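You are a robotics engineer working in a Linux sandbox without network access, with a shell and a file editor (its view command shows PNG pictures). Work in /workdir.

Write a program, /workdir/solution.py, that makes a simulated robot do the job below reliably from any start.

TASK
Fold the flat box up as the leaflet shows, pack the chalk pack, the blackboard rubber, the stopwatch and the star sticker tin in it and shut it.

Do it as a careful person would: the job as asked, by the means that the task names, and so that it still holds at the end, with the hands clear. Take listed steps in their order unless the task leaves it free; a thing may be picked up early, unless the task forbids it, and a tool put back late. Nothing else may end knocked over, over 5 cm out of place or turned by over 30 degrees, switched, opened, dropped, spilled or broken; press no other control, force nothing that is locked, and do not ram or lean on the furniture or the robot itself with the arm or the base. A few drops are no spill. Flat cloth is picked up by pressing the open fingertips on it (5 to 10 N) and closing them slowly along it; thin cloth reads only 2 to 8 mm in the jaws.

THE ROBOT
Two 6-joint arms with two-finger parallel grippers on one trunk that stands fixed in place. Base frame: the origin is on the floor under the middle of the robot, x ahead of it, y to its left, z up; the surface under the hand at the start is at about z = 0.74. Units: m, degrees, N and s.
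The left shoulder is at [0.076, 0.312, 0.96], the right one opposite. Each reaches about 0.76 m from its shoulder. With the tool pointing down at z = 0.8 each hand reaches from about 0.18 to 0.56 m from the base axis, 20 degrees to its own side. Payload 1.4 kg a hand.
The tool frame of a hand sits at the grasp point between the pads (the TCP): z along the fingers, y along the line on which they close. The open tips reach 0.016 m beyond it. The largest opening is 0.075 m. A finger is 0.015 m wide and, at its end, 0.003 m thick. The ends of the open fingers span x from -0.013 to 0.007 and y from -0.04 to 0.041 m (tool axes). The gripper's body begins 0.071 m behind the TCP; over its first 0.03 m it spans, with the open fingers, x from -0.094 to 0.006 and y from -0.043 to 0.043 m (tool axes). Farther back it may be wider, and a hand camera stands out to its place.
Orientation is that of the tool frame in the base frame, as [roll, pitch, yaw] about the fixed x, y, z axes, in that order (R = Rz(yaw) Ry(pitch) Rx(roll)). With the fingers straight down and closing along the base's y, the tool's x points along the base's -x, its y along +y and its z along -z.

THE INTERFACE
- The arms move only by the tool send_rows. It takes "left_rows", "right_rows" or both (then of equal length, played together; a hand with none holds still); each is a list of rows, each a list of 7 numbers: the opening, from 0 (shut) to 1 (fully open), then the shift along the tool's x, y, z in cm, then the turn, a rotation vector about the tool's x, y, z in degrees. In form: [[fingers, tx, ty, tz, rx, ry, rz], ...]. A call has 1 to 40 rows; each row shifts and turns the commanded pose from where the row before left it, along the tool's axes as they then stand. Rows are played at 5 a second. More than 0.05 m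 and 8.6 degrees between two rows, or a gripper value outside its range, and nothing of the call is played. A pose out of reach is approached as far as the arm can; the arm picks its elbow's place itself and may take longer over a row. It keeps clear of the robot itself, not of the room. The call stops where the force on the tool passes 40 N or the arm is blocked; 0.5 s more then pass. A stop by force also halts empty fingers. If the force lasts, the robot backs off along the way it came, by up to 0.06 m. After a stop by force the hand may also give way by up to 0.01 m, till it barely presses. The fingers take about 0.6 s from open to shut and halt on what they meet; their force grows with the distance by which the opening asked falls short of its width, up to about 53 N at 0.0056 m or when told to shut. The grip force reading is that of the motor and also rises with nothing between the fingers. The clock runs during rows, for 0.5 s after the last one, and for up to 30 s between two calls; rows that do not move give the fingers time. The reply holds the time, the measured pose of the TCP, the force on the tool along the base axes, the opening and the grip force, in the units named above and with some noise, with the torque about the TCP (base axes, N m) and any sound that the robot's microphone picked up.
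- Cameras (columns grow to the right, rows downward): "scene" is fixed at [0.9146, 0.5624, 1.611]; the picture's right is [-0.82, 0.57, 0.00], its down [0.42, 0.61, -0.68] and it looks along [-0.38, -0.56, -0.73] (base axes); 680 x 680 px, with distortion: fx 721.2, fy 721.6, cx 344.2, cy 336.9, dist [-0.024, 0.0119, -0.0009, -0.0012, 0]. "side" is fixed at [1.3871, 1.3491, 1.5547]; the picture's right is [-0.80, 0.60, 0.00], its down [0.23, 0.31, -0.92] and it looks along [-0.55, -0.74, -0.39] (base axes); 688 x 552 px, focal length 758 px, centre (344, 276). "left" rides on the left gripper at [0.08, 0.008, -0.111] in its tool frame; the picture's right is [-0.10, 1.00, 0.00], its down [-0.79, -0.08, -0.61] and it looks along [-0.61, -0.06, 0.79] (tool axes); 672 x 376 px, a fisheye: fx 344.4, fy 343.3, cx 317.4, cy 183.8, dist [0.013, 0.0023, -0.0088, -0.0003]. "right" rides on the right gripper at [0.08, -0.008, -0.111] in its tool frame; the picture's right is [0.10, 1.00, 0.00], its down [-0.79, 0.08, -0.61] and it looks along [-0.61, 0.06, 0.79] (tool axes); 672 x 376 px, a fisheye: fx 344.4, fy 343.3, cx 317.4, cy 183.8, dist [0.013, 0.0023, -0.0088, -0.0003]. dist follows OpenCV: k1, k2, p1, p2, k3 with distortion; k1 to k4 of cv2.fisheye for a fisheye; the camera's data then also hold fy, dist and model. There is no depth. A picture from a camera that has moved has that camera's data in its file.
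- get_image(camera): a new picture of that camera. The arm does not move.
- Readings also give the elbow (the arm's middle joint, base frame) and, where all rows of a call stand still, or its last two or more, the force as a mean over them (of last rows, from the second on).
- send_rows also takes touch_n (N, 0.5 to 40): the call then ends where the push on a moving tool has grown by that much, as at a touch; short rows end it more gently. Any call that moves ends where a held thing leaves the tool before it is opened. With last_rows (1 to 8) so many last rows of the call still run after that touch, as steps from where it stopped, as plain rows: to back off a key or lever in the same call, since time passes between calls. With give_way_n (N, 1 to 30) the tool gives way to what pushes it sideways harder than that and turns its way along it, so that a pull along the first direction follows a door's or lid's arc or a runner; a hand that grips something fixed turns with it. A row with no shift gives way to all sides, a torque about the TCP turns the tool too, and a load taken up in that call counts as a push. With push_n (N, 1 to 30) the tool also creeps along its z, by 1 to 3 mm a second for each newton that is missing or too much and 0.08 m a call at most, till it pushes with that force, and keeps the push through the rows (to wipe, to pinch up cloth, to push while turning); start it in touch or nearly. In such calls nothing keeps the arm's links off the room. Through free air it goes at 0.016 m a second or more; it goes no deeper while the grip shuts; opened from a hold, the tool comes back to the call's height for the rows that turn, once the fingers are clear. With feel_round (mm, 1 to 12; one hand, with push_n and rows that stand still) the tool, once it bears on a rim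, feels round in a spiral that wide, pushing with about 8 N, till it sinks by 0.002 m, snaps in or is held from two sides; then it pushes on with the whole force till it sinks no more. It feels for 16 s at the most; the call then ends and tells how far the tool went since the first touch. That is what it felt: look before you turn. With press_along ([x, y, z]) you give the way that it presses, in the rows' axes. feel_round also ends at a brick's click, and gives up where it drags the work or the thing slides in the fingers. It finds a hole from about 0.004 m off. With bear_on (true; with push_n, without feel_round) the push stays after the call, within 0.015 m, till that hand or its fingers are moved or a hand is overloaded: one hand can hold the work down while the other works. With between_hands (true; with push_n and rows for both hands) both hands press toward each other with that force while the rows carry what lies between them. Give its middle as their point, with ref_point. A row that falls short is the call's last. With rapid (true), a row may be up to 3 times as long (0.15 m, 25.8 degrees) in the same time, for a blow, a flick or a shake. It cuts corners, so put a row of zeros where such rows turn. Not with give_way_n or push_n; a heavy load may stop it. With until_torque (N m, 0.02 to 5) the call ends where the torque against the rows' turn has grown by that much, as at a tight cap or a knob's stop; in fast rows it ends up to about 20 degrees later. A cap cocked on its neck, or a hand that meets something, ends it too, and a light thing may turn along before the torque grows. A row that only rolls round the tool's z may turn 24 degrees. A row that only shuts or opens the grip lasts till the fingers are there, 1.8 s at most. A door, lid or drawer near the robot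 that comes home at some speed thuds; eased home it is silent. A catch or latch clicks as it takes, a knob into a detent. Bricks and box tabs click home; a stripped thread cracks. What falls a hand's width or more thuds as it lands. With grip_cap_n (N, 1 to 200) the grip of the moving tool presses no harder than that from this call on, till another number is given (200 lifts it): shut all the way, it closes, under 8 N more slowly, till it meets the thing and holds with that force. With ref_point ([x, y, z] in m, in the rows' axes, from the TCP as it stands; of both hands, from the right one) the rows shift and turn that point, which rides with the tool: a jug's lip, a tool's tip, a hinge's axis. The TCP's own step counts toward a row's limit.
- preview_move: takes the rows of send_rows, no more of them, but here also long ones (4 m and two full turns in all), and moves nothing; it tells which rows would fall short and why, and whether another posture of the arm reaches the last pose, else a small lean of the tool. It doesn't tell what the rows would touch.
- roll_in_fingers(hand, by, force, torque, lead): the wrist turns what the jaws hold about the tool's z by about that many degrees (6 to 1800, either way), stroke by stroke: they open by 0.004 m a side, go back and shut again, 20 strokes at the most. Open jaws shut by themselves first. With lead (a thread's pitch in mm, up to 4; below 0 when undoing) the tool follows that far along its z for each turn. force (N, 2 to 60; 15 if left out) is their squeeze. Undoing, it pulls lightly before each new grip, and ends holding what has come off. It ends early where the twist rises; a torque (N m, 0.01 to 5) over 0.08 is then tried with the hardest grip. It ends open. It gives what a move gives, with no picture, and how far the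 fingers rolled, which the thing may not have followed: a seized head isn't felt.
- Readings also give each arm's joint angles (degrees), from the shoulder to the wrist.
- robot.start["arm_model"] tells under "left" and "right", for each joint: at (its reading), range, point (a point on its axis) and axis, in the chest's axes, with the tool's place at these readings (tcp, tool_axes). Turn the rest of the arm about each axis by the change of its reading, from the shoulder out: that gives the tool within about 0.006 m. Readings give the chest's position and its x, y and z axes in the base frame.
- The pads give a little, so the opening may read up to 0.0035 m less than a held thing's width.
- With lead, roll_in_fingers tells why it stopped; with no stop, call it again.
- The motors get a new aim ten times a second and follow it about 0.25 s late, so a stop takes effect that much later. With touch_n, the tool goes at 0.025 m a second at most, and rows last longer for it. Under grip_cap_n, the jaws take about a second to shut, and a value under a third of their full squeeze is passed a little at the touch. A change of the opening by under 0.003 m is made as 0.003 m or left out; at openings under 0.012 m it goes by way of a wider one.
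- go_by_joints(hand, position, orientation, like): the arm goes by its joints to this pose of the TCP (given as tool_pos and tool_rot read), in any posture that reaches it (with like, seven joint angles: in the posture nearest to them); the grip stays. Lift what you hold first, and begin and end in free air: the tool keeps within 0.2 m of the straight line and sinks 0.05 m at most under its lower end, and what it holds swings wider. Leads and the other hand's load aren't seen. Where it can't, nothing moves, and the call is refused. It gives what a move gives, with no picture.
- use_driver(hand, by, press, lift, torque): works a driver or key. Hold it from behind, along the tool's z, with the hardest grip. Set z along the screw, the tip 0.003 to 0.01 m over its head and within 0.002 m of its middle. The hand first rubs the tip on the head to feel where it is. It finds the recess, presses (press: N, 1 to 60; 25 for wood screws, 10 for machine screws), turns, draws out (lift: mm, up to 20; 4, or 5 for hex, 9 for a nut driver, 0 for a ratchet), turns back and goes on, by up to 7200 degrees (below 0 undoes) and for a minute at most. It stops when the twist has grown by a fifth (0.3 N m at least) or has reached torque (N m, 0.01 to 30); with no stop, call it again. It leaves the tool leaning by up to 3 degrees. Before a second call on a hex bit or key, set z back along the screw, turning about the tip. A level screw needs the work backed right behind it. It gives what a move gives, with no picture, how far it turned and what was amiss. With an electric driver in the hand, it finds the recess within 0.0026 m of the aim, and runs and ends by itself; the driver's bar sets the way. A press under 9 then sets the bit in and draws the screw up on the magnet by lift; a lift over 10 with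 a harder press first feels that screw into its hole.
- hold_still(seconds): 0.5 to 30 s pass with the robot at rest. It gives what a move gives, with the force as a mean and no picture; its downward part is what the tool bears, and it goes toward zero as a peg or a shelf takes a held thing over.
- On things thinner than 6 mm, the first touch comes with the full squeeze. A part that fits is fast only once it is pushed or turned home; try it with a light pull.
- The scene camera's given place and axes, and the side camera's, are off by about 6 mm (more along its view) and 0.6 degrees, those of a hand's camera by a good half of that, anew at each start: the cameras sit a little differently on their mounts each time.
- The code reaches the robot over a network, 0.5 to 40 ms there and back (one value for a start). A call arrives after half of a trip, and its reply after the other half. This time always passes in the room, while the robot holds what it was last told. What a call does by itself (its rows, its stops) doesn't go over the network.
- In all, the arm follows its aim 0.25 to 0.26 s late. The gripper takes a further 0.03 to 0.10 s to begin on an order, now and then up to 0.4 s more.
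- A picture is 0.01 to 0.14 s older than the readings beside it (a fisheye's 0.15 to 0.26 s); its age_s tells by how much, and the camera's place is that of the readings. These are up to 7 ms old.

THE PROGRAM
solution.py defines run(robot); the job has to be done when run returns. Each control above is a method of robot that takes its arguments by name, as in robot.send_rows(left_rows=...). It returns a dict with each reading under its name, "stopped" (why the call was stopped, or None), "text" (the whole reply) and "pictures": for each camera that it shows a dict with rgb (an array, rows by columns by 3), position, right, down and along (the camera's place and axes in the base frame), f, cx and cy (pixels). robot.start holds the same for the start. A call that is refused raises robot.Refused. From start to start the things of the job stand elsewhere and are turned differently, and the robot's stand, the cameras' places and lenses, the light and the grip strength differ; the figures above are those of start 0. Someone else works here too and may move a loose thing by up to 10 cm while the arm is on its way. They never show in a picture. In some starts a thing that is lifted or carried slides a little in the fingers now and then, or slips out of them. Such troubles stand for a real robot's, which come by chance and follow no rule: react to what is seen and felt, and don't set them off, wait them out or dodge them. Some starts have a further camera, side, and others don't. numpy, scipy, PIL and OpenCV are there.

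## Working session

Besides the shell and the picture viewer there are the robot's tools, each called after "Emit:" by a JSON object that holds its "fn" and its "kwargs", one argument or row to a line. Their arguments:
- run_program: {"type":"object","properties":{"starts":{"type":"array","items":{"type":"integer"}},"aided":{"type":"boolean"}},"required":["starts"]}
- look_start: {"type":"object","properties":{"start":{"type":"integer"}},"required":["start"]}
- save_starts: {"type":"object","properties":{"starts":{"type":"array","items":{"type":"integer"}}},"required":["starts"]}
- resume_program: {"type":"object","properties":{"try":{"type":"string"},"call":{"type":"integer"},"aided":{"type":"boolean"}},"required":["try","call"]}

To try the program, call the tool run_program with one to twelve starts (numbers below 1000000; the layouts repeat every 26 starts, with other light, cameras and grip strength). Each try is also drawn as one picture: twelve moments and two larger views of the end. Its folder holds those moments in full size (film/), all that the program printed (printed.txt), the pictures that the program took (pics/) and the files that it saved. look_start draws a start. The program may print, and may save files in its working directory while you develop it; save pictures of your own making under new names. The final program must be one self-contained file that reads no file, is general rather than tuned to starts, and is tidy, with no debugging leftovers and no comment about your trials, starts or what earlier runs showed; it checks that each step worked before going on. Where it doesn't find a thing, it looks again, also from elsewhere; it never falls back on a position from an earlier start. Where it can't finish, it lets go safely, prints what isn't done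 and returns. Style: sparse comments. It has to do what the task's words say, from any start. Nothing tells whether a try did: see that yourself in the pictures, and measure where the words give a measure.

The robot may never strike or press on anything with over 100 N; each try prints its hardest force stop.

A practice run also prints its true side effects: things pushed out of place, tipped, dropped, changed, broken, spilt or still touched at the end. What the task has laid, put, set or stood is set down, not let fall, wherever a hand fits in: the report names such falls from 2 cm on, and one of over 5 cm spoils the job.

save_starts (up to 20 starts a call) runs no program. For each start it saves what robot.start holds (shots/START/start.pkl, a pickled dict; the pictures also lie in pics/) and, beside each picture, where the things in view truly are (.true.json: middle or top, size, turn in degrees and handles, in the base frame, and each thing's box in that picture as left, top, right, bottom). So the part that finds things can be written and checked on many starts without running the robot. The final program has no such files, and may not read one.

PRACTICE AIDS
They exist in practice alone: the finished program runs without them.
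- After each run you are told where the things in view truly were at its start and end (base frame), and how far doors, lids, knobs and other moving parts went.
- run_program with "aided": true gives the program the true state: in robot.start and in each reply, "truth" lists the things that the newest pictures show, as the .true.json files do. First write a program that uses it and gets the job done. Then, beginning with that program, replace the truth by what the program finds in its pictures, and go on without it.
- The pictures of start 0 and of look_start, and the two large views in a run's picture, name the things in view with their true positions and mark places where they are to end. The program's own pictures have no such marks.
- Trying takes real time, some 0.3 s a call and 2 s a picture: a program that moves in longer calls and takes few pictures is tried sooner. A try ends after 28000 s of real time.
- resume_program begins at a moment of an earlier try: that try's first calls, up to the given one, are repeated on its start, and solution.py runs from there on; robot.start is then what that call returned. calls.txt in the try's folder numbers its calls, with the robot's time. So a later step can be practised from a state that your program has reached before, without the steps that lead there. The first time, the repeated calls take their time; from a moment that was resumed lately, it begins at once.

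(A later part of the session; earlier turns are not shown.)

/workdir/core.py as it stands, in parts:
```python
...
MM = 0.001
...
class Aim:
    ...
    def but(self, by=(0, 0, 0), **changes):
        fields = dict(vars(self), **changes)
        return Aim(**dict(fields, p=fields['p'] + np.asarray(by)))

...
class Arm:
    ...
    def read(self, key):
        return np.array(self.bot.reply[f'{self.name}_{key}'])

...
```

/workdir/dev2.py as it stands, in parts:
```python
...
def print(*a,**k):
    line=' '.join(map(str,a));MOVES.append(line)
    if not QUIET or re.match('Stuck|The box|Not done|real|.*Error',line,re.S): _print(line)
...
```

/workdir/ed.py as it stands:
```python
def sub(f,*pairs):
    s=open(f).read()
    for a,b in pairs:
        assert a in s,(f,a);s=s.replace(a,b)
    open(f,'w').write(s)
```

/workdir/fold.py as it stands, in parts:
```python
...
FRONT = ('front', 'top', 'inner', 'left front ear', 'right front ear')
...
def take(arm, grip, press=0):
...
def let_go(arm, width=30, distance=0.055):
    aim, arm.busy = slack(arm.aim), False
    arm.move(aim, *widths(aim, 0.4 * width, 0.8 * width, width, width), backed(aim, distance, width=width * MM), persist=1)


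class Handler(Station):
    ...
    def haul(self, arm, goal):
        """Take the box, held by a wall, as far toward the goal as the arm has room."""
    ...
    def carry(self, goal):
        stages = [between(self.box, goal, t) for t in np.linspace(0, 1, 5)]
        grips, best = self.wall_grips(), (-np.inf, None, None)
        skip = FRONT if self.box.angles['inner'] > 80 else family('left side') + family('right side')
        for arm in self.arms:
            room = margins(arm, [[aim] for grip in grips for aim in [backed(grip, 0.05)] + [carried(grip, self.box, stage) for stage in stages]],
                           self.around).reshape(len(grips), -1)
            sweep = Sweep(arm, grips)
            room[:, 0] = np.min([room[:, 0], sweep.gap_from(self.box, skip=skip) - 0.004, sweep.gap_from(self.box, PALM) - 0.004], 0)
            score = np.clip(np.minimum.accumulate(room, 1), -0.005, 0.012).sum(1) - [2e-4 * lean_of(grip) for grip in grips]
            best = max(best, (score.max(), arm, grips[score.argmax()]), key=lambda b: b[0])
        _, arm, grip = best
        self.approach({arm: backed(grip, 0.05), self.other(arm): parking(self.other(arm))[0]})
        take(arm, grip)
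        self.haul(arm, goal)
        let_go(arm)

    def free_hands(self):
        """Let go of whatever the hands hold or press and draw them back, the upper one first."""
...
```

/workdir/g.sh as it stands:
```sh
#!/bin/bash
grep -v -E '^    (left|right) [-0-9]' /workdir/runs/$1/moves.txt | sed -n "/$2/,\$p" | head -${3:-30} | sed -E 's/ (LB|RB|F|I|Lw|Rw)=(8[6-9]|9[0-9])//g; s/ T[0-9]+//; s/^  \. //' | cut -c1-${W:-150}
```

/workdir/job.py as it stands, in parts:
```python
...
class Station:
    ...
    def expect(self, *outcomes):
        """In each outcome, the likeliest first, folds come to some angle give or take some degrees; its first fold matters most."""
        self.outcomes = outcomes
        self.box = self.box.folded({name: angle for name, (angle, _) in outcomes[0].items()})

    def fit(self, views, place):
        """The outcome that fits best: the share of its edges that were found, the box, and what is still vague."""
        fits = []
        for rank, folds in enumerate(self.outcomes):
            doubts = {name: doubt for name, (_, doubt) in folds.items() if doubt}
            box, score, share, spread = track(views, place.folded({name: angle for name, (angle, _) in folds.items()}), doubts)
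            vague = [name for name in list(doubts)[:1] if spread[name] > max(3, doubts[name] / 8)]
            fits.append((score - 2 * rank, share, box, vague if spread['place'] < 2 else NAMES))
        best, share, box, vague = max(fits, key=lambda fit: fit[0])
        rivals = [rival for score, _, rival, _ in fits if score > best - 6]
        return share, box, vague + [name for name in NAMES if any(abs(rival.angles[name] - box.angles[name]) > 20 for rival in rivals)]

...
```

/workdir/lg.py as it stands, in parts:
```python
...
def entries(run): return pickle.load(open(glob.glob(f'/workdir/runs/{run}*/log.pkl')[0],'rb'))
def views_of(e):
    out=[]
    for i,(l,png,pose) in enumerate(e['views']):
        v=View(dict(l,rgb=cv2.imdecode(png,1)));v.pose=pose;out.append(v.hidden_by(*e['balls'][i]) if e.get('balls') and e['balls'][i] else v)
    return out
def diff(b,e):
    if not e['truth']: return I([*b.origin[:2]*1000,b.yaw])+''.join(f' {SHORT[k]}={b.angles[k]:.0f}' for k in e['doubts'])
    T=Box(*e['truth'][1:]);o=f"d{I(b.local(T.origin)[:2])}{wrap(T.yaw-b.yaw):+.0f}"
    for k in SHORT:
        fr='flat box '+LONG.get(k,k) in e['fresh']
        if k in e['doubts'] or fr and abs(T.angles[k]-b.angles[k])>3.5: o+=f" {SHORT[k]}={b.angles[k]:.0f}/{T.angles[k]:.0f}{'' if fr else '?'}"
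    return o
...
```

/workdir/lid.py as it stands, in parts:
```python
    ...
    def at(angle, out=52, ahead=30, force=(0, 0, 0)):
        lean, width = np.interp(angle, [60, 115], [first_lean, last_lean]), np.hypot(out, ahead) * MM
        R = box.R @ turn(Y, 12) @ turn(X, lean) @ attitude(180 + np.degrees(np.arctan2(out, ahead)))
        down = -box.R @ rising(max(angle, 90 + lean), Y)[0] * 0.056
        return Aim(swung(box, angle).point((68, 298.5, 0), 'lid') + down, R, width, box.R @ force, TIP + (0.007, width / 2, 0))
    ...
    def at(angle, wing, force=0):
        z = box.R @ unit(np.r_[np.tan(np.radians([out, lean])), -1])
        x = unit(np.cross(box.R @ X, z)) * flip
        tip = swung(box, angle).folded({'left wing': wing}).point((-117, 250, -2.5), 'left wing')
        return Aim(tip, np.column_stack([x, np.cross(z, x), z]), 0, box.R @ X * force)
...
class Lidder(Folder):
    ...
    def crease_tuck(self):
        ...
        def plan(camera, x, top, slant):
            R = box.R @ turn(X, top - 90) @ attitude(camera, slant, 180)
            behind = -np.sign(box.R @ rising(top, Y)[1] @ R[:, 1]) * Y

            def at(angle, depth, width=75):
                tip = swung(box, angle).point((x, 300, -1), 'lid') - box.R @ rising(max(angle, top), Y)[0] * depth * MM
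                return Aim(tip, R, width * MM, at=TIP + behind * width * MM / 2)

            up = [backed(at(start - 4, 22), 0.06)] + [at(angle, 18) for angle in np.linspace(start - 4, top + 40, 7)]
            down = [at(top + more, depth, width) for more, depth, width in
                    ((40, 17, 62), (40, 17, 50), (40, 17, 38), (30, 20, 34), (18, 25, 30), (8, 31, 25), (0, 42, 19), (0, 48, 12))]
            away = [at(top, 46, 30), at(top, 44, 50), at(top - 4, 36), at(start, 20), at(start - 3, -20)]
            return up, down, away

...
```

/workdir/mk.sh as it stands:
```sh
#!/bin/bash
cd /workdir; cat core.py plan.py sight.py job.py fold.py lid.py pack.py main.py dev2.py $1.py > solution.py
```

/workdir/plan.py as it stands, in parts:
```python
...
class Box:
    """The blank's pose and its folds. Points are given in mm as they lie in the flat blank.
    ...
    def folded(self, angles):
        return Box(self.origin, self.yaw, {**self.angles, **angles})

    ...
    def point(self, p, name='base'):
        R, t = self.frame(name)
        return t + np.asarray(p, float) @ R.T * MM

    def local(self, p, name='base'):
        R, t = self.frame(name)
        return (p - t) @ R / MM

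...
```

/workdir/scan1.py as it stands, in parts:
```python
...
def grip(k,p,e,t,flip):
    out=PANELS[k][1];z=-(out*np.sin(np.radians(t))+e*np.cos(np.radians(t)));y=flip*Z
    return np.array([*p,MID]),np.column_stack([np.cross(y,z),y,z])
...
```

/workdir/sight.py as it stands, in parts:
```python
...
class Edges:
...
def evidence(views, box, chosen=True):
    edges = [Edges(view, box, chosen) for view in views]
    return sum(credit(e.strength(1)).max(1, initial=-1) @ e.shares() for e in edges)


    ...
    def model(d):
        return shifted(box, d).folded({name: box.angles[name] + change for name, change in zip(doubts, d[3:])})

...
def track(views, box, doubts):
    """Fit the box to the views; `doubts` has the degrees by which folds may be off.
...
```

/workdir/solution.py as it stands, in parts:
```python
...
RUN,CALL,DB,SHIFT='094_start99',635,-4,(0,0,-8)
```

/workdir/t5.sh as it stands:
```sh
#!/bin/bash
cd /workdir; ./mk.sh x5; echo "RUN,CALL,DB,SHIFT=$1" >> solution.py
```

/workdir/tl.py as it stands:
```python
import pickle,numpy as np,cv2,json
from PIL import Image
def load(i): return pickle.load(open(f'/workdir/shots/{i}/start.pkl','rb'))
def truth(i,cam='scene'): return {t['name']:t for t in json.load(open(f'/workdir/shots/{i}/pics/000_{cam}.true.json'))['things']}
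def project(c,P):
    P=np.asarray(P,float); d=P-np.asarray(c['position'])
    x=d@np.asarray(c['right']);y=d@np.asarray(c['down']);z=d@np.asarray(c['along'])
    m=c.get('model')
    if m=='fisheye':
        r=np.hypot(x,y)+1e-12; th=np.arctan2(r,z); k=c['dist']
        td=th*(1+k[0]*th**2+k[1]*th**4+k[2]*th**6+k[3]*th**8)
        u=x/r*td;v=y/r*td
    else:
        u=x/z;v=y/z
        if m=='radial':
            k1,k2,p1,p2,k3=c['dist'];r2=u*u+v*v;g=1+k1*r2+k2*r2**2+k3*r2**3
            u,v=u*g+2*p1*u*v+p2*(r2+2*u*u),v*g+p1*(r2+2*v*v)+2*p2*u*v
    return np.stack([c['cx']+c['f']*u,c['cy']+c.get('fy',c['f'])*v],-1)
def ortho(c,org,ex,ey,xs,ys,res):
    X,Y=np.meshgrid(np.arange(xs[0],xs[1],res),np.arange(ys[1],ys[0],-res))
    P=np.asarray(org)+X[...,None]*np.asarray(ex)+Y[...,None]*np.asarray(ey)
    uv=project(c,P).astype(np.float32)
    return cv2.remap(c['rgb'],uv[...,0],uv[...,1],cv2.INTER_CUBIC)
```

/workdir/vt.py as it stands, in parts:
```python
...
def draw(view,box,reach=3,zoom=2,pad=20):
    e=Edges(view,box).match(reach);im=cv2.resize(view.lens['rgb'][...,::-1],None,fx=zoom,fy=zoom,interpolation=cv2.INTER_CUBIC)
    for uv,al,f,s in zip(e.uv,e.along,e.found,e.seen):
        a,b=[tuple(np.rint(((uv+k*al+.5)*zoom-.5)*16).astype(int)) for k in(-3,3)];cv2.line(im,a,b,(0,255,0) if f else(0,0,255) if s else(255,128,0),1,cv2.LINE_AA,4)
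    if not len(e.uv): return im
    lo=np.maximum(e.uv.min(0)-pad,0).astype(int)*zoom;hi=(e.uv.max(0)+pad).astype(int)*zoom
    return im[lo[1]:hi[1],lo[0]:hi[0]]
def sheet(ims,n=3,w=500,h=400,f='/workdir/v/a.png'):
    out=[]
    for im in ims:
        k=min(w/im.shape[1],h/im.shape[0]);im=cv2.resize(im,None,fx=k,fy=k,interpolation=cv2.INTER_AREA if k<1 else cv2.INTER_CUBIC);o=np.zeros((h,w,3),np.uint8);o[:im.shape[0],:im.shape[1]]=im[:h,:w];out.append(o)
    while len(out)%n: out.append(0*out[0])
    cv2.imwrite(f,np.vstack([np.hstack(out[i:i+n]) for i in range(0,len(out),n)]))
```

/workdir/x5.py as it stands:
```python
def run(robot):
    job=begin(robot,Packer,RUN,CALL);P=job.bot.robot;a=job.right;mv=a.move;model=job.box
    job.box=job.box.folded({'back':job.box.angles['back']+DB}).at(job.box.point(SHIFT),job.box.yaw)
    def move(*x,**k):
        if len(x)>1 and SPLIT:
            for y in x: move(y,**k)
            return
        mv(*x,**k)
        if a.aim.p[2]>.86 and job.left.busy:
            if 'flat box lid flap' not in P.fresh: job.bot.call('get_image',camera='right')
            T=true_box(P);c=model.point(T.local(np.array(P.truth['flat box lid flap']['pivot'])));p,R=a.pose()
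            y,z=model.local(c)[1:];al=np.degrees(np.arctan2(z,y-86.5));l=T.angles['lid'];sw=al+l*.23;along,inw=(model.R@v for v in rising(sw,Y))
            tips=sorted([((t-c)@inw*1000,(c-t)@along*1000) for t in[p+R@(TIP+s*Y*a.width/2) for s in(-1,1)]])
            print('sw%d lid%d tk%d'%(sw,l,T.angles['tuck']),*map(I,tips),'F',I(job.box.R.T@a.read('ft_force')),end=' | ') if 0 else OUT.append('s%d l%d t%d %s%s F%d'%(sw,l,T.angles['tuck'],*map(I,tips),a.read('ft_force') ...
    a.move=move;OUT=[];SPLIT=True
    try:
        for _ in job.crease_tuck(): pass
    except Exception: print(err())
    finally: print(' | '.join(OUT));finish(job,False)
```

```bash
cd /workdir && python - <<'E'
s=open('x5.py').read()
s=s.replace("    job.box=job.box.folded({'back':job.box.angles['back']+DB}).at(job.box.point(SHIFT),job.box.yaw)\n","")
s=s.replace("        mv(*x,**k)\n","        mv(*[y.but(model.R@np.array(SHIFT)*MM*job.left.busy) for y in x],**k)\n")
open('x5.py','w').write(s)
E
./t5.sh "'094_start99',635,0,(0,4,9)"
```

```text
(no output)
```

Emit:
{"fn": "resume_program", "kwargs": {
  "try": "094_start99",
  "call": 635,
  "aided": true
}}

```text
start 99: the program ran to its end; ended at 1085 s after 93 calls; force stops 0; side effects: none; picture: runs/100_start99/film.png
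truly, at the start (base frame, m): flat box middle [0.382, -0.114, 0.741], turned -128.0 degrees; chalk pack middle [0.654, 0.284, 0.754], turned -44.0 degrees; flat box inside top [0.383, -0.115, 0.743], turned -128.0 degrees; blackboard rubber middle [0.587, 0.219, 0.754], turned -51.0 degrees; stopwatch middle [0.732, 0.202, 0.753], turned -37.0 degrees; star sticker tin middle [0.661, 0.138, 0.753], turned -62.0 degrees; flat box front wall middle [0.294, -0.046, 0.741], turned to -0.0 degrees (shut 90.0, open 0.0); flat box right side middle [0.305, -0.214, 0.741], turned to 0.0 degrees (shut 90.0, open 0.0); flat box right front ear middle [0.216, -0.145, 0.741], turned to -0.0 degrees (shut 90.0, open 0.0); flat box wall top middle [0.272, -0.029, 0.741], turned to -0.0 degrees (shut 90.0, open 0.0); flat box inner wall middle [0.25, -0.013, 0.741], turned to -0.0 degrees (shut 90.0, open 0.0); flat box back wall middle [0.47, -0.182, 0.741], turned to -0.0 degrees (shut 90.0, open 0.0); flat box right back ear middle [0.393, -0.282, 0.741], turned to 0.0 degrees (shut 90.0, open 0.0); flat box left side middle [0.459, -0.015, 0.741], turned to 0.0 degrees (shut 90.0, open 0.0); flat box left front ear middle [0.37, 0.054, 0.741], turned to -0.0 degrees (shut 90.0, open 0.0); flat box left back ear middle [0.547, -0.082, 0.741], turned to 0.0 degrees (shut 90.0, open 0.0)
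truly, at the end (base frame, m): flat box middle [0.374, -0.109, 0.741], turned -154.0 degrees; chalk pack middle [0.654, 0.284, 0.754], turned -44.0 degrees; flat box inside top [0.375, -0.111, 0.743], turned -154.0 degrees; blackboard rubber middle [0.587, 0.219, 0.754], turned -51.0 degrees; stopwatch middle [0.732, 0.202, 0.753], turned -37.0 degrees; star sticker tin middle [0.661, 0.138, 0.753], turned -62.0 degrees; flat box wall top middle [0.338, -0.034, 0.791], turned to 81.7 degrees (shut 90.0, open 0.0); flat box lid flap middle [0.472, -0.313, 0.895], turned to 104.1 degrees (shut 90.0, open 0.0); flat box inner wall middle [0.34, -0.037, 0.767], turned to 97.3 degrees (shut 90.0, open 0.0); flat box front wall middle [0.337, -0.031, 0.766], turned to 89.5 degrees (shut 90.0, open 0.0); flat box lid middle [0.454, -0.276, 0.827], turned to 7.3 degrees (shut 90.0, open 0.0); flat box right lid wing middle [0.356, -0.312, 0.843], turned to 70.0 degrees (shut 90.0, open 0.0); flat box left side middle [0.466, -0.066, 0.766], turned to 90.2 degrees (shut 90.0, open 0.0); flat box right side middle [0.283, -0.153, 0.766], turned to 90.3 degrees (shut 90.0, open 0.0); flat box left back ear middle [0.477, -0.152, 0.766], turned to 90.3 degrees (shut 90.0, open 0.0); flat box left lid wing middle [0.56, -0.228, 0.83], turned to 1.2 degrees (shut 90.0, open 0.0)
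truly, parts that move: flat box front wall turns from 90 (shut) to 0 (open) degrees: -0 at the start, -0 to 90 on the way, 89.5 at the end; flat box right side turns from 90 (shut) to 0 (open) degrees: 0 at the start, 0 to 90.3 on the way, 90.3 at the end; flat box right front ear turns from 90 (shut) to 0 (open) degrees: -0 at the start, -0 to -0 on the way, -0 at the end; flat box wall top turns from 90 (shut) to 0 (open) degrees: -0 at the start, -0 to 81.9 on the way, 81.7 at the end; flat box inner wall turns from 90 (shut) to 0 (open) degrees: -0 at the start, -0 to 98.7 on the way, 97.3 at the end; flat box back wall turns from 90 (shut) to 0 (open) degrees: -0 at the start, -0 to 84.8 on the way, 36.7 at the end; flat box right back ear turns from 90 (shut) to 0 (open) degrees: 0 at the start, 0 to 90 on the way, 90 at the end; flat box left side turns from 90 (shut) to 0 (open) degrees: 0 at the start, 0 to 90.2 on the way, 90.2 at the end
s42 l6 t75 (1,-44)(72,-20) F-1 | s42 l6 t75 (-16,7)(55,31) F0 | s49 l6 t75 (-2,7)(71,24) F0 | s59 l8 t75 (-2,7)(73,11) F0 | s68 l9 t75 (-2,8)(73,0) F0 | s77 l10 t75 (-2,9)(70,-12) F1 | s87 l12 t75 (-2,9)(65,-24) F1 | s97 l13 t75 (-2,11)(60,-33) F2 | s98 l13 t75 (-4,10)(46,-27) F1 | s98 l14 t75 (-4,10)(37,-20) F0 | s98 l14 t75 (-3,12)(27,-10) F0 | s90 l14 t80 (-5,10)(26,-7) F-1 | s79 l14 t99 (-4,11)(24,2) F0 | s71 l14 t118 (-5,15)(22,10) F1 | s61 l12 t142 (-2,20)(18,20) F4 | s61 l13 t166 (-1,28)(9,28) F4 | s62 l14 t172 (-1,31)(5,31) F5 | s62 l14 t172 (0,31)(6,31) F5 | s62 l14 t172 (0,31)(6,31) F6 | s62 l14 t172 (0,31)(6,31) F5 | s59 l10 t137 (0,36)(30,36) F0 | s60 l8 t104 (0,35)(50,36) F0 | s57 l8 t104 (-4,26)(71,31) F-1 | s44 l7 t104 (-6,10)(66,32) F0 | s44 l7 t104 (-4,-27)(68,-5) F-1
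real s 140 cpu 1
```

```bash
cd /workdir && ./t5.sh "'094_start99',635,0,(0,-4,-9)"
```

```text
(no output)
```

Emit:
{"fn": "resume_program", "kwargs": {
  "try": "094_start99",
  "call": 635,
  "aided": true
}}

```text
start 99: the program ran to its end; ended at 1085 s after 93 calls; force stops 0; side effects: none; picture: runs/101_start99/film.png
truly, at the start (base frame, m): flat box middle [0.382, -0.114, 0.741], turned -128.0 degrees; chalk pack middle [0.654, 0.284, 0.754], turned -44.0 degrees; flat box inside top [0.383, -0.115, 0.743], turned -128.0 degrees; blackboard rubber middle [0.587, 0.219, 0.754], turned -51.0 degrees; stopwatch middle [0.732, 0.202, 0.753], turned -37.0 degrees; star sticker tin middle [0.661, 0.138, 0.753], turned -62.0 degrees; flat box front wall middle [0.294, -0.046, 0.741], turned to -0.0 degrees (shut 90.0, open 0.0); flat box right side middle [0.305, -0.214, 0.741], turned to 0.0 degrees (shut 90.0, open 0.0); flat box right front ear middle [0.216, -0.145, 0.741], turned to -0.0 degrees (shut 90.0, open 0.0); flat box wall top middle [0.272, -0.029, 0.741], turned to -0.0 degrees (shut 90.0, open 0.0); flat box inner wall middle [0.25, -0.013, 0.741], turned to -0.0 degrees (shut 90.0, open 0.0); flat box back wall middle [0.47, -0.182, 0.741], turned to -0.0 degrees (shut 90.0, open 0.0); flat box right back ear middle [0.393, -0.282, 0.741], turned to 0.0 degrees (shut 90.0, open 0.0); flat box left side middle [0.459, -0.015, 0.741], turned to 0.0 degrees (shut 90.0, open 0.0); flat box left front ear middle [0.37, 0.054, 0.741], turned to -0.0 degrees (shut 90.0, open 0.0); flat box left back ear middle [0.547, -0.082, 0.741], turned to 0.0 degrees (shut 90.0, open 0.0)
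truly, at the end (base frame, m): flat box middle [0.376, -0.105, 0.741], turned -154.0 degrees; chalk pack middle [0.654, 0.284, 0.754], turned -44.0 degrees; flat box inside top [0.377, -0.107, 0.743], turned -154.0 degrees; blackboard rubber middle [0.587, 0.219, 0.754], turned -51.0 degrees; stopwatch middle [0.732, 0.202, 0.753], turned -37.0 degrees; star sticker tin middle [0.661, 0.138, 0.753], turned -62.0 degrees; flat box wall top middle [0.34, -0.03, 0.791], turned to 82.3 degrees (shut 90.0, open 0.0); flat box lid flap middle [0.478, -0.319, 0.885], turned to 104.0 degrees (shut 90.0, open 0.0); flat box inner wall middle [0.342, -0.034, 0.767], turned to 96.7 degrees (shut 90.0, open 0.0); flat box front wall middle [0.339, -0.027, 0.766], turned to 89.5 degrees (shut 90.0, open 0.0); flat box right lid wing middle [0.361, -0.313, 0.839], turned to 70.0 degrees (shut 90.0, open 0.0); flat box lid middle [0.458, -0.276, 0.823], turned to -0.4 degrees (shut 90.0, open 0.0); flat box left side middle [0.468, -0.062, 0.766], turned to 90.2 degrees (shut 90.0, open 0.0); flat box right side middle [0.285, -0.149, 0.766], turned to 90.3 degrees (shut 90.0, open 0.0); flat box left back ear middle [0.479, -0.148, 0.766], turned to 90.5 degrees (shut 90.0, open 0.0); flat box left lid wing middle [0.563, -0.228, 0.825], turned to 1.2 degrees (shut 90.0, open 0.0)
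truly, parts that move: flat box front wall turns from 90 (shut) to 0 (open) degrees: -0 at the start, -0 to 90.5 on the way, 89.5 at the end; flat box right side turns from 90 (shut) to 0 (open) degrees: 0 at the start, 0 to 90.3 on the way, 90.3 at the end; flat box right front ear turns from 90 (shut) to 0 (open) degrees: -0 at the start, -0 to -0 on the way, -0 at the end; flat box wall top turns from 90 (shut) to 0 (open) degrees: -0 at the start, -0 to 82.7 on the way, 82.3 at the end; flat box inner wall turns from 90 (shut) to 0 (open) degrees: -0 at the start, -0 to 98.6 on the way, 96.7 at the end; flat box back wall turns from 90 (shut) to 0 (open) degrees: -0 at the start, -0 to 90.5 on the way, 40.2 at the end; flat box right back ear turns from 90 (shut) to 0 (open) degrees: 0 at the start, 0 to 90.3 on the way, 90.3 at the end; flat box left side turns from 90 (shut) to 0 (open) degrees: 0 at the start, 0 to 90.2 on the way, 90.2 at the end
s42 l6 t75 (-8,-25)(63,-1) F0 | s48 l6 t75 (-6,26)(67,43) F0 | s58 l8 t75 (-3,26)(72,30) F0 | s68 l9 t75 (-1,28)(73,19) F0 | s79 l10 t75 (-1,28)(70,5) F0 | s89 l12 t75 (-2,28)(65,-8) F1 | s101 l13 t75 (-2,28)(56,-19) F1 | s101 l14 t75 (-4,29)(44,-10) F0 | s92 l4 t86 (2,29)(48,5) F2 | s82 l-8 t105 (8,31)(50,21) F3 | s71 l-9 t117 (10,33)(48,31) F0 | s64 l-5 t121 (8,35)(45,35) F0 | s59 l-1 t125 (5,35)(41,37) F0 | s58 l3 t161 (2,49)(18,50) F2 | s58 l3 t171 (2,52)(11,53) F3 | s59 l5 t172 (3,54)(11,54) F5 | s59 l5 t172 (3,54)(11,54) F4 | s59 l5 t172 (3,54)(11,54) F5 | s59 l5 t172 (3,54)(11,54) F4 | s56 l2 t137 (2,55)(32,57) F1 | s56 l1 t104 (2,53)(52,57) F0 | s54 l1 t104 (-3,46)(72,55) F-2 | s40 l0 t104 (-4,-9)(67,17) F-1
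real s 153 cpu 1
```

```bash
cd /workdir && python - <<'E'
from ed import sub
sub('lid.py',('((40, 17, 62), (40, 17, 50), (40, 17, 38), (30, 20, 34), (18, 25, 30)','((40, 15, 62), (40, 15, 50), (40, 15, 38), (30, 18, 34), (18, 24, 30)'),('[at(angle, 18) for','[at(angle, 16) for'))
E
sed -n 215,310p sight.py; W=170 ./g.sh 094_start96 'look v3 s0.84 \(393' 45 | tail -22
```

```text
    corner = box.origin[:2] - (n + border) * cell
    image = sample(view.card_tone, view.project(table_grid(corner, (2 * (n + border) + 1,) * 2, cell, TABLE + 0.003)))
    blocked = cv2.dilate(np.isnan(image[..., 0]).astype(np.uint8), np.ones((7, 7))) > 0
    image = np.nan_to_num(image)
    i, j = np.mgrid[-6:7, -6:7] * cell / MM
    maps = {}
    for k in range(18):
        c, s = heading(10 * k)[:2]
        across, window = j * c - i * s, np.exp(-0.5 * ((i * c + j * s) / 5) ** 2)
        narrow, wide, fine = (w / w.sum() for w in (window * np.exp(-0.5 * (across / mm) ** 2) for mm in (2.3, 4.6, 1.6)))
        band = cv2.filter2D(image.mean(2), -1, wide - narrow) / 0.008
        change = np.sqrt((cv2.filter2D(image, -1, fine * across / 1.6 ** 2) ** 2).mean(2)) / 0.012
        for is_line, strength in ((True, band), (False, change)):
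            maps[k, is_line] = cv2.blur(np.where(blocked, 0, credit(strength) + 0.2 * is_line), (2, 2)).astype(np.float32)
    best = -np.inf, box
    eye = view.pose[0]
    for yaw in yaws:
        turned = box.at(box.origin, box.yaw + yaw)
        edges = Edges(view, turned, in_picture=False)
        ends = np.array([edges.points, edges.points + edges.tangents * MM])
        ends = eye + (ends - eye) * ((eye[2] - TABLE - 0.003) / (eye[2] - ends[..., 2:]))
        bins = np.rint(np.degrees(np.arctan2(*(ends[1] - ends[0]).T[1::-1])) / 10).astype(int) % 18
        cells = np.rint((ends[0, :, :2] - box.origin[:2]) / cell).astype(int)
        low = (edges.points[:, 2] < TABLE + 0.06) & (np.abs(cells) < border).all(1)
        total = np.zeros((2 * n + 1,) * 2, np.float32)
        for (a, b), k, is_line in zip(cells[low] + border, bins[low], edges.is_line[low]):
            total += maps[k, is_line][a:a + 2 * n + 1, b:b + 2 * n + 1]
        if total.max() > best[0]:
            shift = (np.array(np.unravel_index(total.argmax(), total.shape)) - n) * cell
            best = total.max(), box.at(box.origin + [*shift, 0], turned.yaw)
    return best


def soften(misses, scale):
    return np.sign(misses) * scale * np.sqrt(np.log1p((misses / scale) ** 2))


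def shifted(box, d):
    """The box moved by mm along the table and turned by degrees."""
    return box.at(box.origin + [d[0] * MM, d[1] * MM, 0], box.yaw + d[2])


def best_shift(views, box, chosen, reach=60):
    grid = np.mgrid[-30:31:2, -30:31:2, -9:9.1:1].reshape(3, -1).T
    total = -((grid / [12, 12, 4]) ** 2).sum(1)
    for view in views:
        edges = Edges(view, box, chosen)
        credits = ndimage.maximum_filter1d(credit(edges.strength(reach)), 3, 1)
        credits[:, [0, -1]] = 0
        slopes = np.array([edges.shifts(edges.carried(panel_frames(shifted(box, d)))) for d in np.eye(3)])
        for row, slope in zip(credits, slopes.T):
            total += row.take(np.rint((grid @ slope + reach) / PITCH).astype(int), mode='clip')
    return shifted(box, grid[total.argmax()])


def evidence(views, box, chosen=True):
    edges = [Edges(view, box, chosen) for view in views]
    return sum(credit(e.strength(1)).max(1, initial=-1) @ e.shares() for e in edges)


def best_angle(views, box, name, doubt, chosen):
    """The fold's likeliest angle, and by how much rival angles leave it in doubt."""
    angles = box.angles[name] + np.arange(-2 * doubt, 2 * doubt + 1, 1.5 if name in ('back', 'lid') else 2.5)
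    angles = angles[(angles > (-65 if 'ear' in name else -6)) & (angles < {'inner': 100, 'back': 92, 'lid': 94}.get(name, 125))]
    scores = [evidence(views, box.folded({name: angle}), chosen) for angle in angles] - 0.4 * ((angles - box.angles[name]) / doubt) ** 2
    best = angles[scores.argmax()]
    return box.folded({name: best}), np.sqrt(np.average((angles - best) ** 2, weights=np.exp(1.5 * (scores - scores.max()))))


def refine(views, box, doubts, chosen):
    """Fit the box's place and folds to the nearest edges, with a little play in each camera's aim."""
    prior = np.r_[20, 20, 6, list(doubts.values()), np.repeat([view.play for view in views], 3)]
    first = 3 + len(doubts)

    def model(d):
        return shifted(box, d).folded({name: box.angles[name] + change for name, change in zip(doubts, d[3:])})

    def aimed(d):
        return [view.turned(np.radians(w)) for view, w in zip(views, d[first:].reshape(-1, 3))]

    def misses(d):
        frames = panel_frames(model(d))
        return np.concatenate([soften(e.misses(e.carried(frames), view.pose), reach / 3) / 2
                               for e, view in zip(edges, aimed(d))] + [d / prior])

    d = np.zeros(len(prior))
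    for reach in (7, 4, 3):
        edges = [Edges(view, model(d), chosen).match(reach) for view in aimed(d)]
        fit = least_squares(misses, d, xtol=1e-3, ftol=1e-3, max_nfev=8)
        d = fit.x
    spread = np.sqrt(np.diag(np.linalg.inv(fit.jac.T @ fit.jac)))
    share = sum(e.found.sum() for e in edges) / (20 + sum(e.seen.sum() for e in edges))
    return aimed(d), model(d), share, {'place': spread[:2].max(), **dict(zip(doubts, spread[3:]))}


def track(views, box, doubts):sed: -e expression #1, char 21: Unmatched ( or \(
```

```bash
cd /workdir && export OMP_NUM_THREADS=1 OPENBLAS_NUM_THREADS=1; cat g.sh; cat lg.py | head -40; W=170 ./g.sh 094_start96 '#160 t202' 30 | tail -24
```

```text
#!/bin/bash
grep -v -E '^    (left|right) [-0-9]' /workdir/runs/$1/moves.txt | sed -n "/$2/,\$p" | head -${3:-30} | sed -E 's/ (LB|RB|F|I|Lw|Rw)=(8[6-9]|9[0-9])//g; s/ T[0-9]+//; s/^  \. //' | cut -c1-${W:-150}
"""replay tracker log: lg.py run [idx...] ; draws last listed"""
import glob
exec(open('/workdir/vt.py').read())
SHORT={'left side':'Ls','right side':'Rs','left front ear':'LF','right front ear':'RF','left back ear':'LB','right back ear':'RB','front':'F','inner':'I','back':'B','lid':'lid','tuck':'tk','left wing':'Lw','right wing':'Rw'}
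LONG={'front':'front wall','top':'wall top','inner':'inner wall','back':'back wall','tuck':'lid flap','left wing':'left lid wing','right wing':'right lid wing'}
I=lambda v:'('+','.join('%d'%round(x) for x in v)+')'
def entries(run): return pickle.load(open(glob.glob(f'/workdir/runs/{run}*/log.pkl')[0],'rb'))
def views_of(e):
    out=[]
    for i,(l,png,pose) in enumerate(e['views']):
        v=View(dict(l,rgb=cv2.imdecode(png,1)));v.pose=pose;out.append(v.hidden_by(*e['balls'][i]) if e.get('balls') and e['balls'][i] else v)
    return out
def diff(b,e):
    if not e['truth']: return I([*b.origin[:2]*1000,b.yaw])+''.join(f' {SHORT[k]}={b.angles[k]:.0f}' for k in e['doubts'])
    T=Box(*e['truth'][1:]);o=f"d{I(b.local(T.origin)[:2])}{wrap(T.yaw-b.yaw):+.0f}"
    for k in SHORT:
        fr='flat box '+LONG.get(k,k) in e['fresh']
        if k in e['doubts'] or fr and abs(T.angles[k]-b.angles[k])>3.5: o+=f" {SHORT[k]}={b.angles[k]:.0f}/{T.angles[k]:.0f}{'' if fr else '?'}"
    return o
if __name__=='__main__':
    E=entries(sys.argv[1]);idx=[int(a) for a in sys.argv[2:]] or range(len(E))
    for i in idx:
        e=E[i];vs=views_of(e);t0=time.time();b,ev,s,sp=track(vs,Box(*e['prior'][1:]),e['doubts'])
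        print(i,'#',e['n'],'prior',diff(Box(*e['prior'][1:]),e),'->',diff(b,e),f'v{len(vs)} s{s:.2f}',{SHORT.get(k,k):round(float(v),1) for k,v in sp.items() if k in e['doubts'] or k=='place'},f'{time.time()-t0:.1f}s')
    sheet([draw(v,b) for v in vs],n=2,w=640,h=420)
#174 d(1,-4)-0 tilt3 Ls=3 Rs=0 |l (-124,11,0) F(-1,1,22) w0 |r (141,25,127) F(-4,4,1) w75
#176 d(-41,-4)-1 tilt54 Ls=51 Rs=6 B=20 |l (-124,12,1) F(1,-1,22) w0 |r (26,24,182) F(-2,2,0) w2
#178 d(-53,-4)-0 tilt51 Rs=7 B=7 |l (-147,-25,84) F(0,6,0) w0 |r (20,24,188) F(1,2,1) w2
#180 d(-2,-3)-0 Rs=82 |r (102,24,16) F(1,-3,6) w2
#181 d(-2,-3)-0 Rs=83 |r (102,25,16) F(3,-3,6) w2
#183 d(-15,-2)-1 Rs=45 |r (109,26,74) F(-1,0,-2) w36
  look v3 s0.82 (402,-103,-121) #188 t244 d(1,-3)+0 Ls=21/25 Rs=78/45
folding up the right side at (402,-103,239)
#190 d(1,-3)+0 Rs=45 |l (-421,-330,203) F(-2,2,3) w0
#192 d(1,-3)+0 Ls=25 Rs=45 |r (121,-24,92) F(-1,3,0) w40
#196 d(-8,4)-4 Ls=25 Rs=28 |r (111,-27,28) F(1,1,4) w40
#198 d(-8,4)-3 Ls=25 Rs=35 |r (108,-27,27) F(1,1,2) w0
    the fingers are empty
#200 d(-8,4)-3 Ls=25 Rs=35 |r (118,-26,72) F(1,-1,-3) w13
#202 d(-8,4)-3 Ls=25 Rs=35 |r (119,-25,121) F(0,-1,-2) w75
  look v2 s0.75 (412,-100,-125) #205 t261 d(0,-3)-0 Ls=20/25 Rs=77/35
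#207 d(0,-3)-0 Ls=25 Rs=35 |l (-392,-362,202) F(-2,2,2) w0
#209 d(0,-3)-0 Ls=25 Rs=35 |r (124,-26,90) F(2,-1,2) w40
#213 d(0,-3)-0 Ls=25 Rs=34 |r (108,-26,28) F(0,1,3) w40
#215 d(0,-3)-0 Ls=25 Rs=35 |r (109,-27,26) F(0,-1,1) w0
    the fingers are empty
#217 d(0,-3)-0 Ls=25 Rs=35 |r (119,-26,70) F(-1,1,-3) w13
#219 d(0,-3)-0 Ls=25 Rs=35 |r (119,-26,121) F(0,0,-4) w75
  look v2 s0.77 (413,-100,-125) #222 t274 d(0,-3)-0 Ls=20/25 Rs=78/35
```

```bash
cd /workdir && export OMP_NUM_THREADS=1 OPENBLAS_NUM_THREADS=1; cat > /tmp/q1.py <<'E'
import sys;sys.argv=['x']
src=open('/workdir/lg.py').read();exec(src[:src.index("if __name__")])
E=entries('094_start96');k=[i for i,e in enumerate(E) if e['n']==188][0];print([(i,e['n']) for i,e in enumerate(E[:12])])
e=E[k];vs=views_of(e);b,ev,s,sp=track(vs,Box(*e['prior'][1:]),e['doubts']);print(e['doubts'],diff(b,e),sp)
for v in vs: print([round(evidence([v],b.folded({'right side':a})),1) for a in range(30,92,4)])
sheet([draw(v,b) for v in vs]+[draw(vs[0],b.folded({'right side':45}))],n=2,w=640,h=420)
E
python /tmp/q1.py; grep -n "def sheet" -A12 vt.py | head -20
```

```text
[(0, 114), (1, 137), (2, 160), (3, 188), (4, 205), (5, 222), (6, 239), (7, 256), (8, 273), (9, 290), (10, 307), (11, 318)]
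{'left side': 16, 'right side': 22} d(1,-3)+0 Ls=21/25 Rs=78/45 {'place': np.float64(1.1596728726876278), 'left side': np.float64(2.1425546345436097), 'right side': np.float64(30.68955556339706)}
[np.float64(49.7), np.float64(49.1), np.float64(49.1), np.float64(49.1), np.float64(49.0), np.float64(49.0), np.float64(49.1), np.float64(49.1), np.float64(49.2), np.float64(49.3), np.float64(49.3), np.float64(49.3), np.float64(48.5), np.float64(47.8), np.float64(46.7), np.float64(46.2)]
[np.float64(16.8), np.float64(16.8), np.float64(16.8), np.float64(16.8), np.float64(16.8), np.float64(16.8), np.float64(16.8), np.float64(16.8), np.float64(16.8), np.float64(16.8), np.float64(16.8), np.float64(16.8), np.float64(16.8), np.float64(16.8), np.float64(16.8), np.float64(16.8)]
[np.float64(37.8), np.float64(37.3), np.float64(38.0), np.float64(38.7), np.float64(38.8), np.float64(39.6), np.float64(37.7), np.float64(34.4), np.float64(35.3), np.float64(35.4), np.float64(36.9), np.float64(40.3), np.float64(36.7), np.float64(37.4), np.float64(38.1), np.float64(36.0)]
17:def sheet(ims,n=3,w=500,h=400,f='/workdir/v/a.png'):
18-    out=[]
19-    for im in ims:
20-        k=min(w/im.shape[1],h/im.shape[0]);im=cv2.resize(im,None,fx=k,fy=k,interpolation=cv2.INTER_AREA if k<1 else cv2.INTER_CUBIC);o=np.zeros((h,w,3),np.uint8);o[:im.shape[0],:im.shape[1]]=im[:h,:w];out.append(o)
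21-    while len(out)%n: out.append(0*out[0])
22-    cv2.imwrite(f,np.vstack([np.hstack(out[i:i+n]) for i in range(0,len(out),n)]))
```

View /workdir/v/a.png

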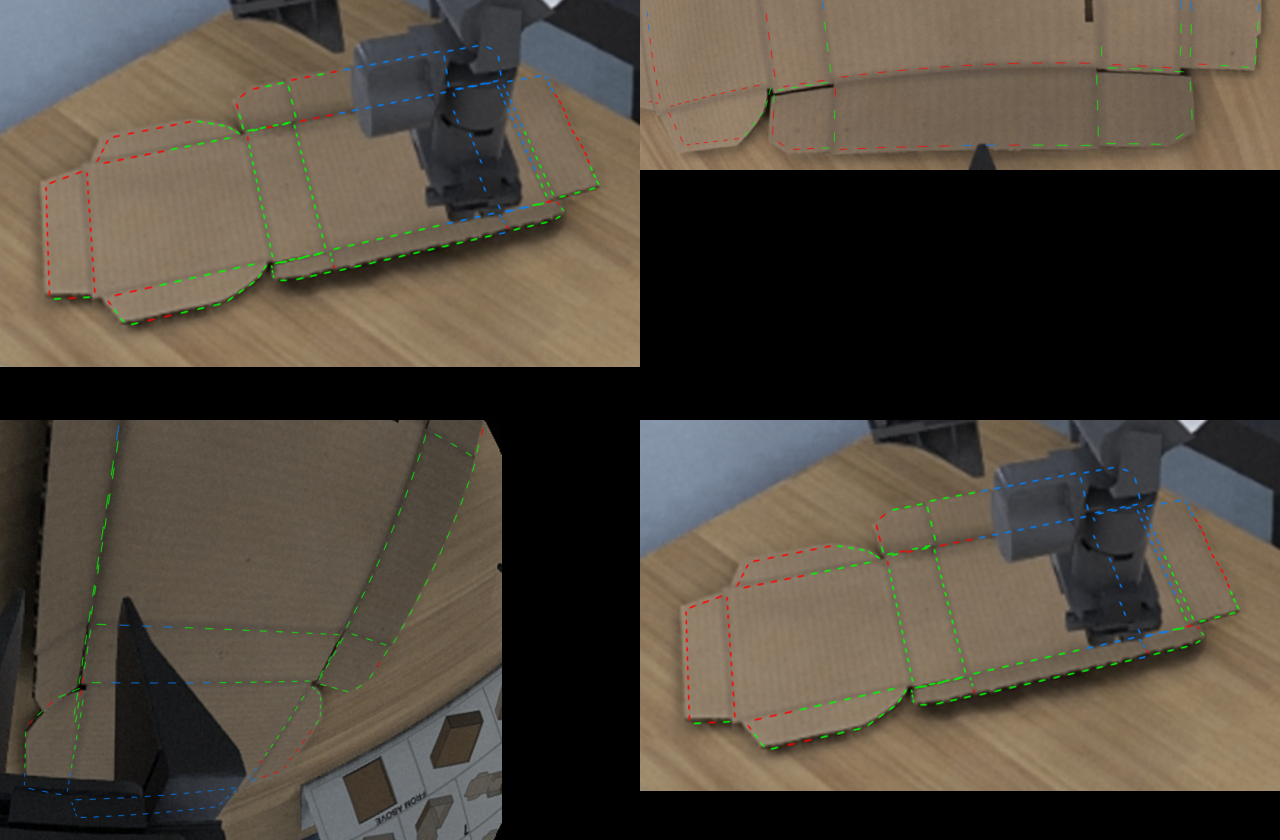

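```bash
cd /workdir && python - <<'E'
from ed import sub
sub('job.py',("vague = [name for name in list(doubts)[:1] if spread[name] > max(3, doubts[name] / 8)]",
"vague = [name for i, name in enumerate(doubts) if spread[name] > (12 if i else max(3, doubts[name] / 8))]"))
sub('fold.py',('''        take(arm, grip)
        self.haul(arm, goal)
        let_go(arm)

    def free''','''        side = 'left side' if self.box.local(grip.p)[0] < 0 else 'right side'
        self.expect({} if skip is FRONT else {side: (self.box.angles[side], 25)})
        take(arm, grip)
        self.expect({})
        self.haul(arm, goal)
        let_go(arm)

    def free'''))
E
for r in 094_start97 094_start93 094_start95 094_start77 093_start80 093_start86 094_start96 094_start99; do echo == $r; grep -v -E '^    (left|right) [-0-9]' runs/$r/moves.txt | tac | awk '/look/{n++} n>=1{print; if(++k>=7) exit}' | tac | grep -v "^    " | sed -E 's/ (LB|RB|F|I|Lw|Rw)=(8[6-9]|9[0-9])//g; s/ T[0-9]+//; s/^  \. //' | cut -c1-140 | tail -6; done
```

```text
== 094_start97
#1040 d(16,-13)-6 lid=84 tk=103 |r (73,-18,59) F(-1,1,3) w54
#1042 d(16,-13)-7 tk=103 |r (78,-20,47)e(10,-1,-13) F(0,0,8) w54
#1044 d(16,-13)-7 tk=103 |r (79,-21,45)e(11,-2,-4) F(3,0,26) w54
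#1045 d(16,-13)-6 tk=103 |r (79,-21,45)e(11,-2,-4) F(2,-1,25) w54
#1047 d(16,-13)-6 |r (71,-19,117) F(-1,1,-3) w54
  look v3 s0.49 (345,-96,-118) #1052 t1502 d(11,-4)-1 B=91/90 lid=91/92 tk=100/103?/88/88
== 094_start93
#1224 d(-1,3)-5 lid=84 tk=103 |r (71,-18,61) F(0,1,3) w52
#1226 d(-1,3)-5 tk=103 |r (73,-20,48)e(5,0,-12) F(-1,0,6) w52
#1228 d(-1,3)-5 tk=103 |r (73,-19,45)e(5,1,-4) F(2,-1,23) w52
#1229 d(-1,3)-5 tk=103 |r (73,-20,45)e(5,0,-3) F(1,-1,22) w52
#1231 d(-1,3)-5 |r (70,-19,118) F(1,0,-3) w52
  look v3 s0.51 (351,-100,-119) #1236 t1706 d(-5,12)+1 LF=85/90 B=90/90 lid=92/92 tk=100/103?/88/88
== 094_start95
#1054 d(3,-2)-4 lid=83 tk=103 |r (73,-16,61) F(-1,2,5) w52
#1056 d(3,-2)-4 tk=103 |r (81,-19,47)e(13,0,-13) F(0,1,8) w52
#1058 d(3,-2)-4 tk=103 |r (81,-19,45)e(13,1,-3) F(2,-1,24) w52
#1059 d(3,-2)-4 tk=103 |r (81,-19,46)e(13,1,-3) F(3,0,24) w52
#1061 d(3,-2)-4 tk=103 |r (70,-18,117) F(1,-1,-2) w52
  look v3 s0.58 (345,-95,-117) #1066 t1491 d(0,4)-0 B=91/90? lid=92/92 tk=100/103/88/88
== 094_start77
#1094 d(13,-8)-4 lid=85 tk=103 |r (75,-16,58) F(-1,0,4) w54
#1096 d(13,-8)-4 tk=103 |r (80,-19,47)e(12,1,-13) F(0,0,8) w54
#1098 d(13,-8)-4 tk=103 |r (82,-20,45)e(14,0,-4) F(2,-1,24) w53
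#1099 d(12,-8)-4 tk=103 |r (81,-19,45)e(13,1,-4) F(2,-1,26) w53
#1101 d(12,-8)-4 tk=103 |r (70,-19,117) F(1,0,-3) w53
  look v3 s0.63 (345,-96,-115) #1106 t1553 d(8,-1)-2 LF=82/90 RF=83/90 B=91/90? lid=92/92 tk=100/103/88/88
== 093_start80
#1095 d(7,-18)-8 lid=82 tk=103 |r (70,-17,61) F(0,1,5) w54
#1097 d(7,-18)-8 tk=103 |r (75,-19,47)e(7,1,-13) F(0,2,7) w54
#1099 d(7,-18)-8 tk=103 |r (77,-19,45)e(9,1,-3) F(1,1,25) w54
#1100 d(6,-18)-7 tk=103 |r (76,-18,46)e(8,2,-3) F(3,1,24) w54
#1102 d(6,-18)-7 |r (68,-17,117) F(1,1,-3) w54
  look v3 s0.52 (345,-94,-120) #1107 t1564 d(4,-9)+0 B=91/90 lid=92/92 tk=100/103?/88/88
== 093_start86
#1036 d(9,-8)-10 lid=85 tk=103 |r (72,-16,59) F(-1,2,4) w54
#1038 d(10,-8)-10 tk=103 |r (75,-18,48)e(7,2,-12) F(1,1,8) w54
#1040 d(10,-8)-10 tk=103 |r (76,-18,46)e(8,1,-2) F(2,0,25) w54
#1041 d(9,-8)-10 tk=103 |r (76,-18,47)e(8,1,-2) F(2,1,25) w54
#1043 d(9,-8)-10 |r (70,-19,117) F(1,-1,-3) w54
  look v3 s0.48 (346,-97,-122) #1048 t1518 d(2,-1)-0 LF=84/90 B=90/90 lid=91/92 tk=100/103?/88/88
== 094_start96
#1377 d(-1,-3)-0 B=6 |l (-37,-29,79) F(-5,-7,-1) w48
#1381 d(-1,-3)-0 B=6 |l (-35,-31,28) F(-2,-1,0) w48
#1383 d(-1,-3)-0 B=6 |l (-36,-31,12) F(0,1,4) w48
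#1385 d(-1,-2)-0 B=6 |l (-35,-29,38) F(-3,-4,-1) w58
#1387 d(-1,-2)-0 B=6 |l (-35,-29,78) F(0,-1,-3) w58
  look v3 s0.80 (353,-94,-113) #1392 t1906 d(-2,-3)-0 LF=94/90 B=2/6
== 094_start99
#1173 d(9,-39)-15 RB=172 B=32 lid=106 tk=103 Lw=-14 |r (68,-18,116) F(1,2,-2) w52
#1180 d(9,-39)-15 RB=172 B=32 lid=106 tk=103 |l (-476,-224,204) F(-5,4,2) w0
#1182 d(9,-39)-15 RB=172 B=32 lid=106 tk=103 Lw=-14 |r (155,88,202) F(-2,0,-3) w52
#1185 d(-1,11)-2 RB=172 lid=106 tk=103 |r (84,-47,190) F(-1,1,1) w75
#1189 d(-1,11)-2 lid=106 tk=103 Lw=-14 |l (-220,124,106) F(0,-8,0) w75
  look v3 s0.52 (301,-79,-127) #1191 t1715 d(3,10)-2 Rs=84/89 RF=85/90/90 B=90/32? lid=92/106 tk=100/103/-14/94
```

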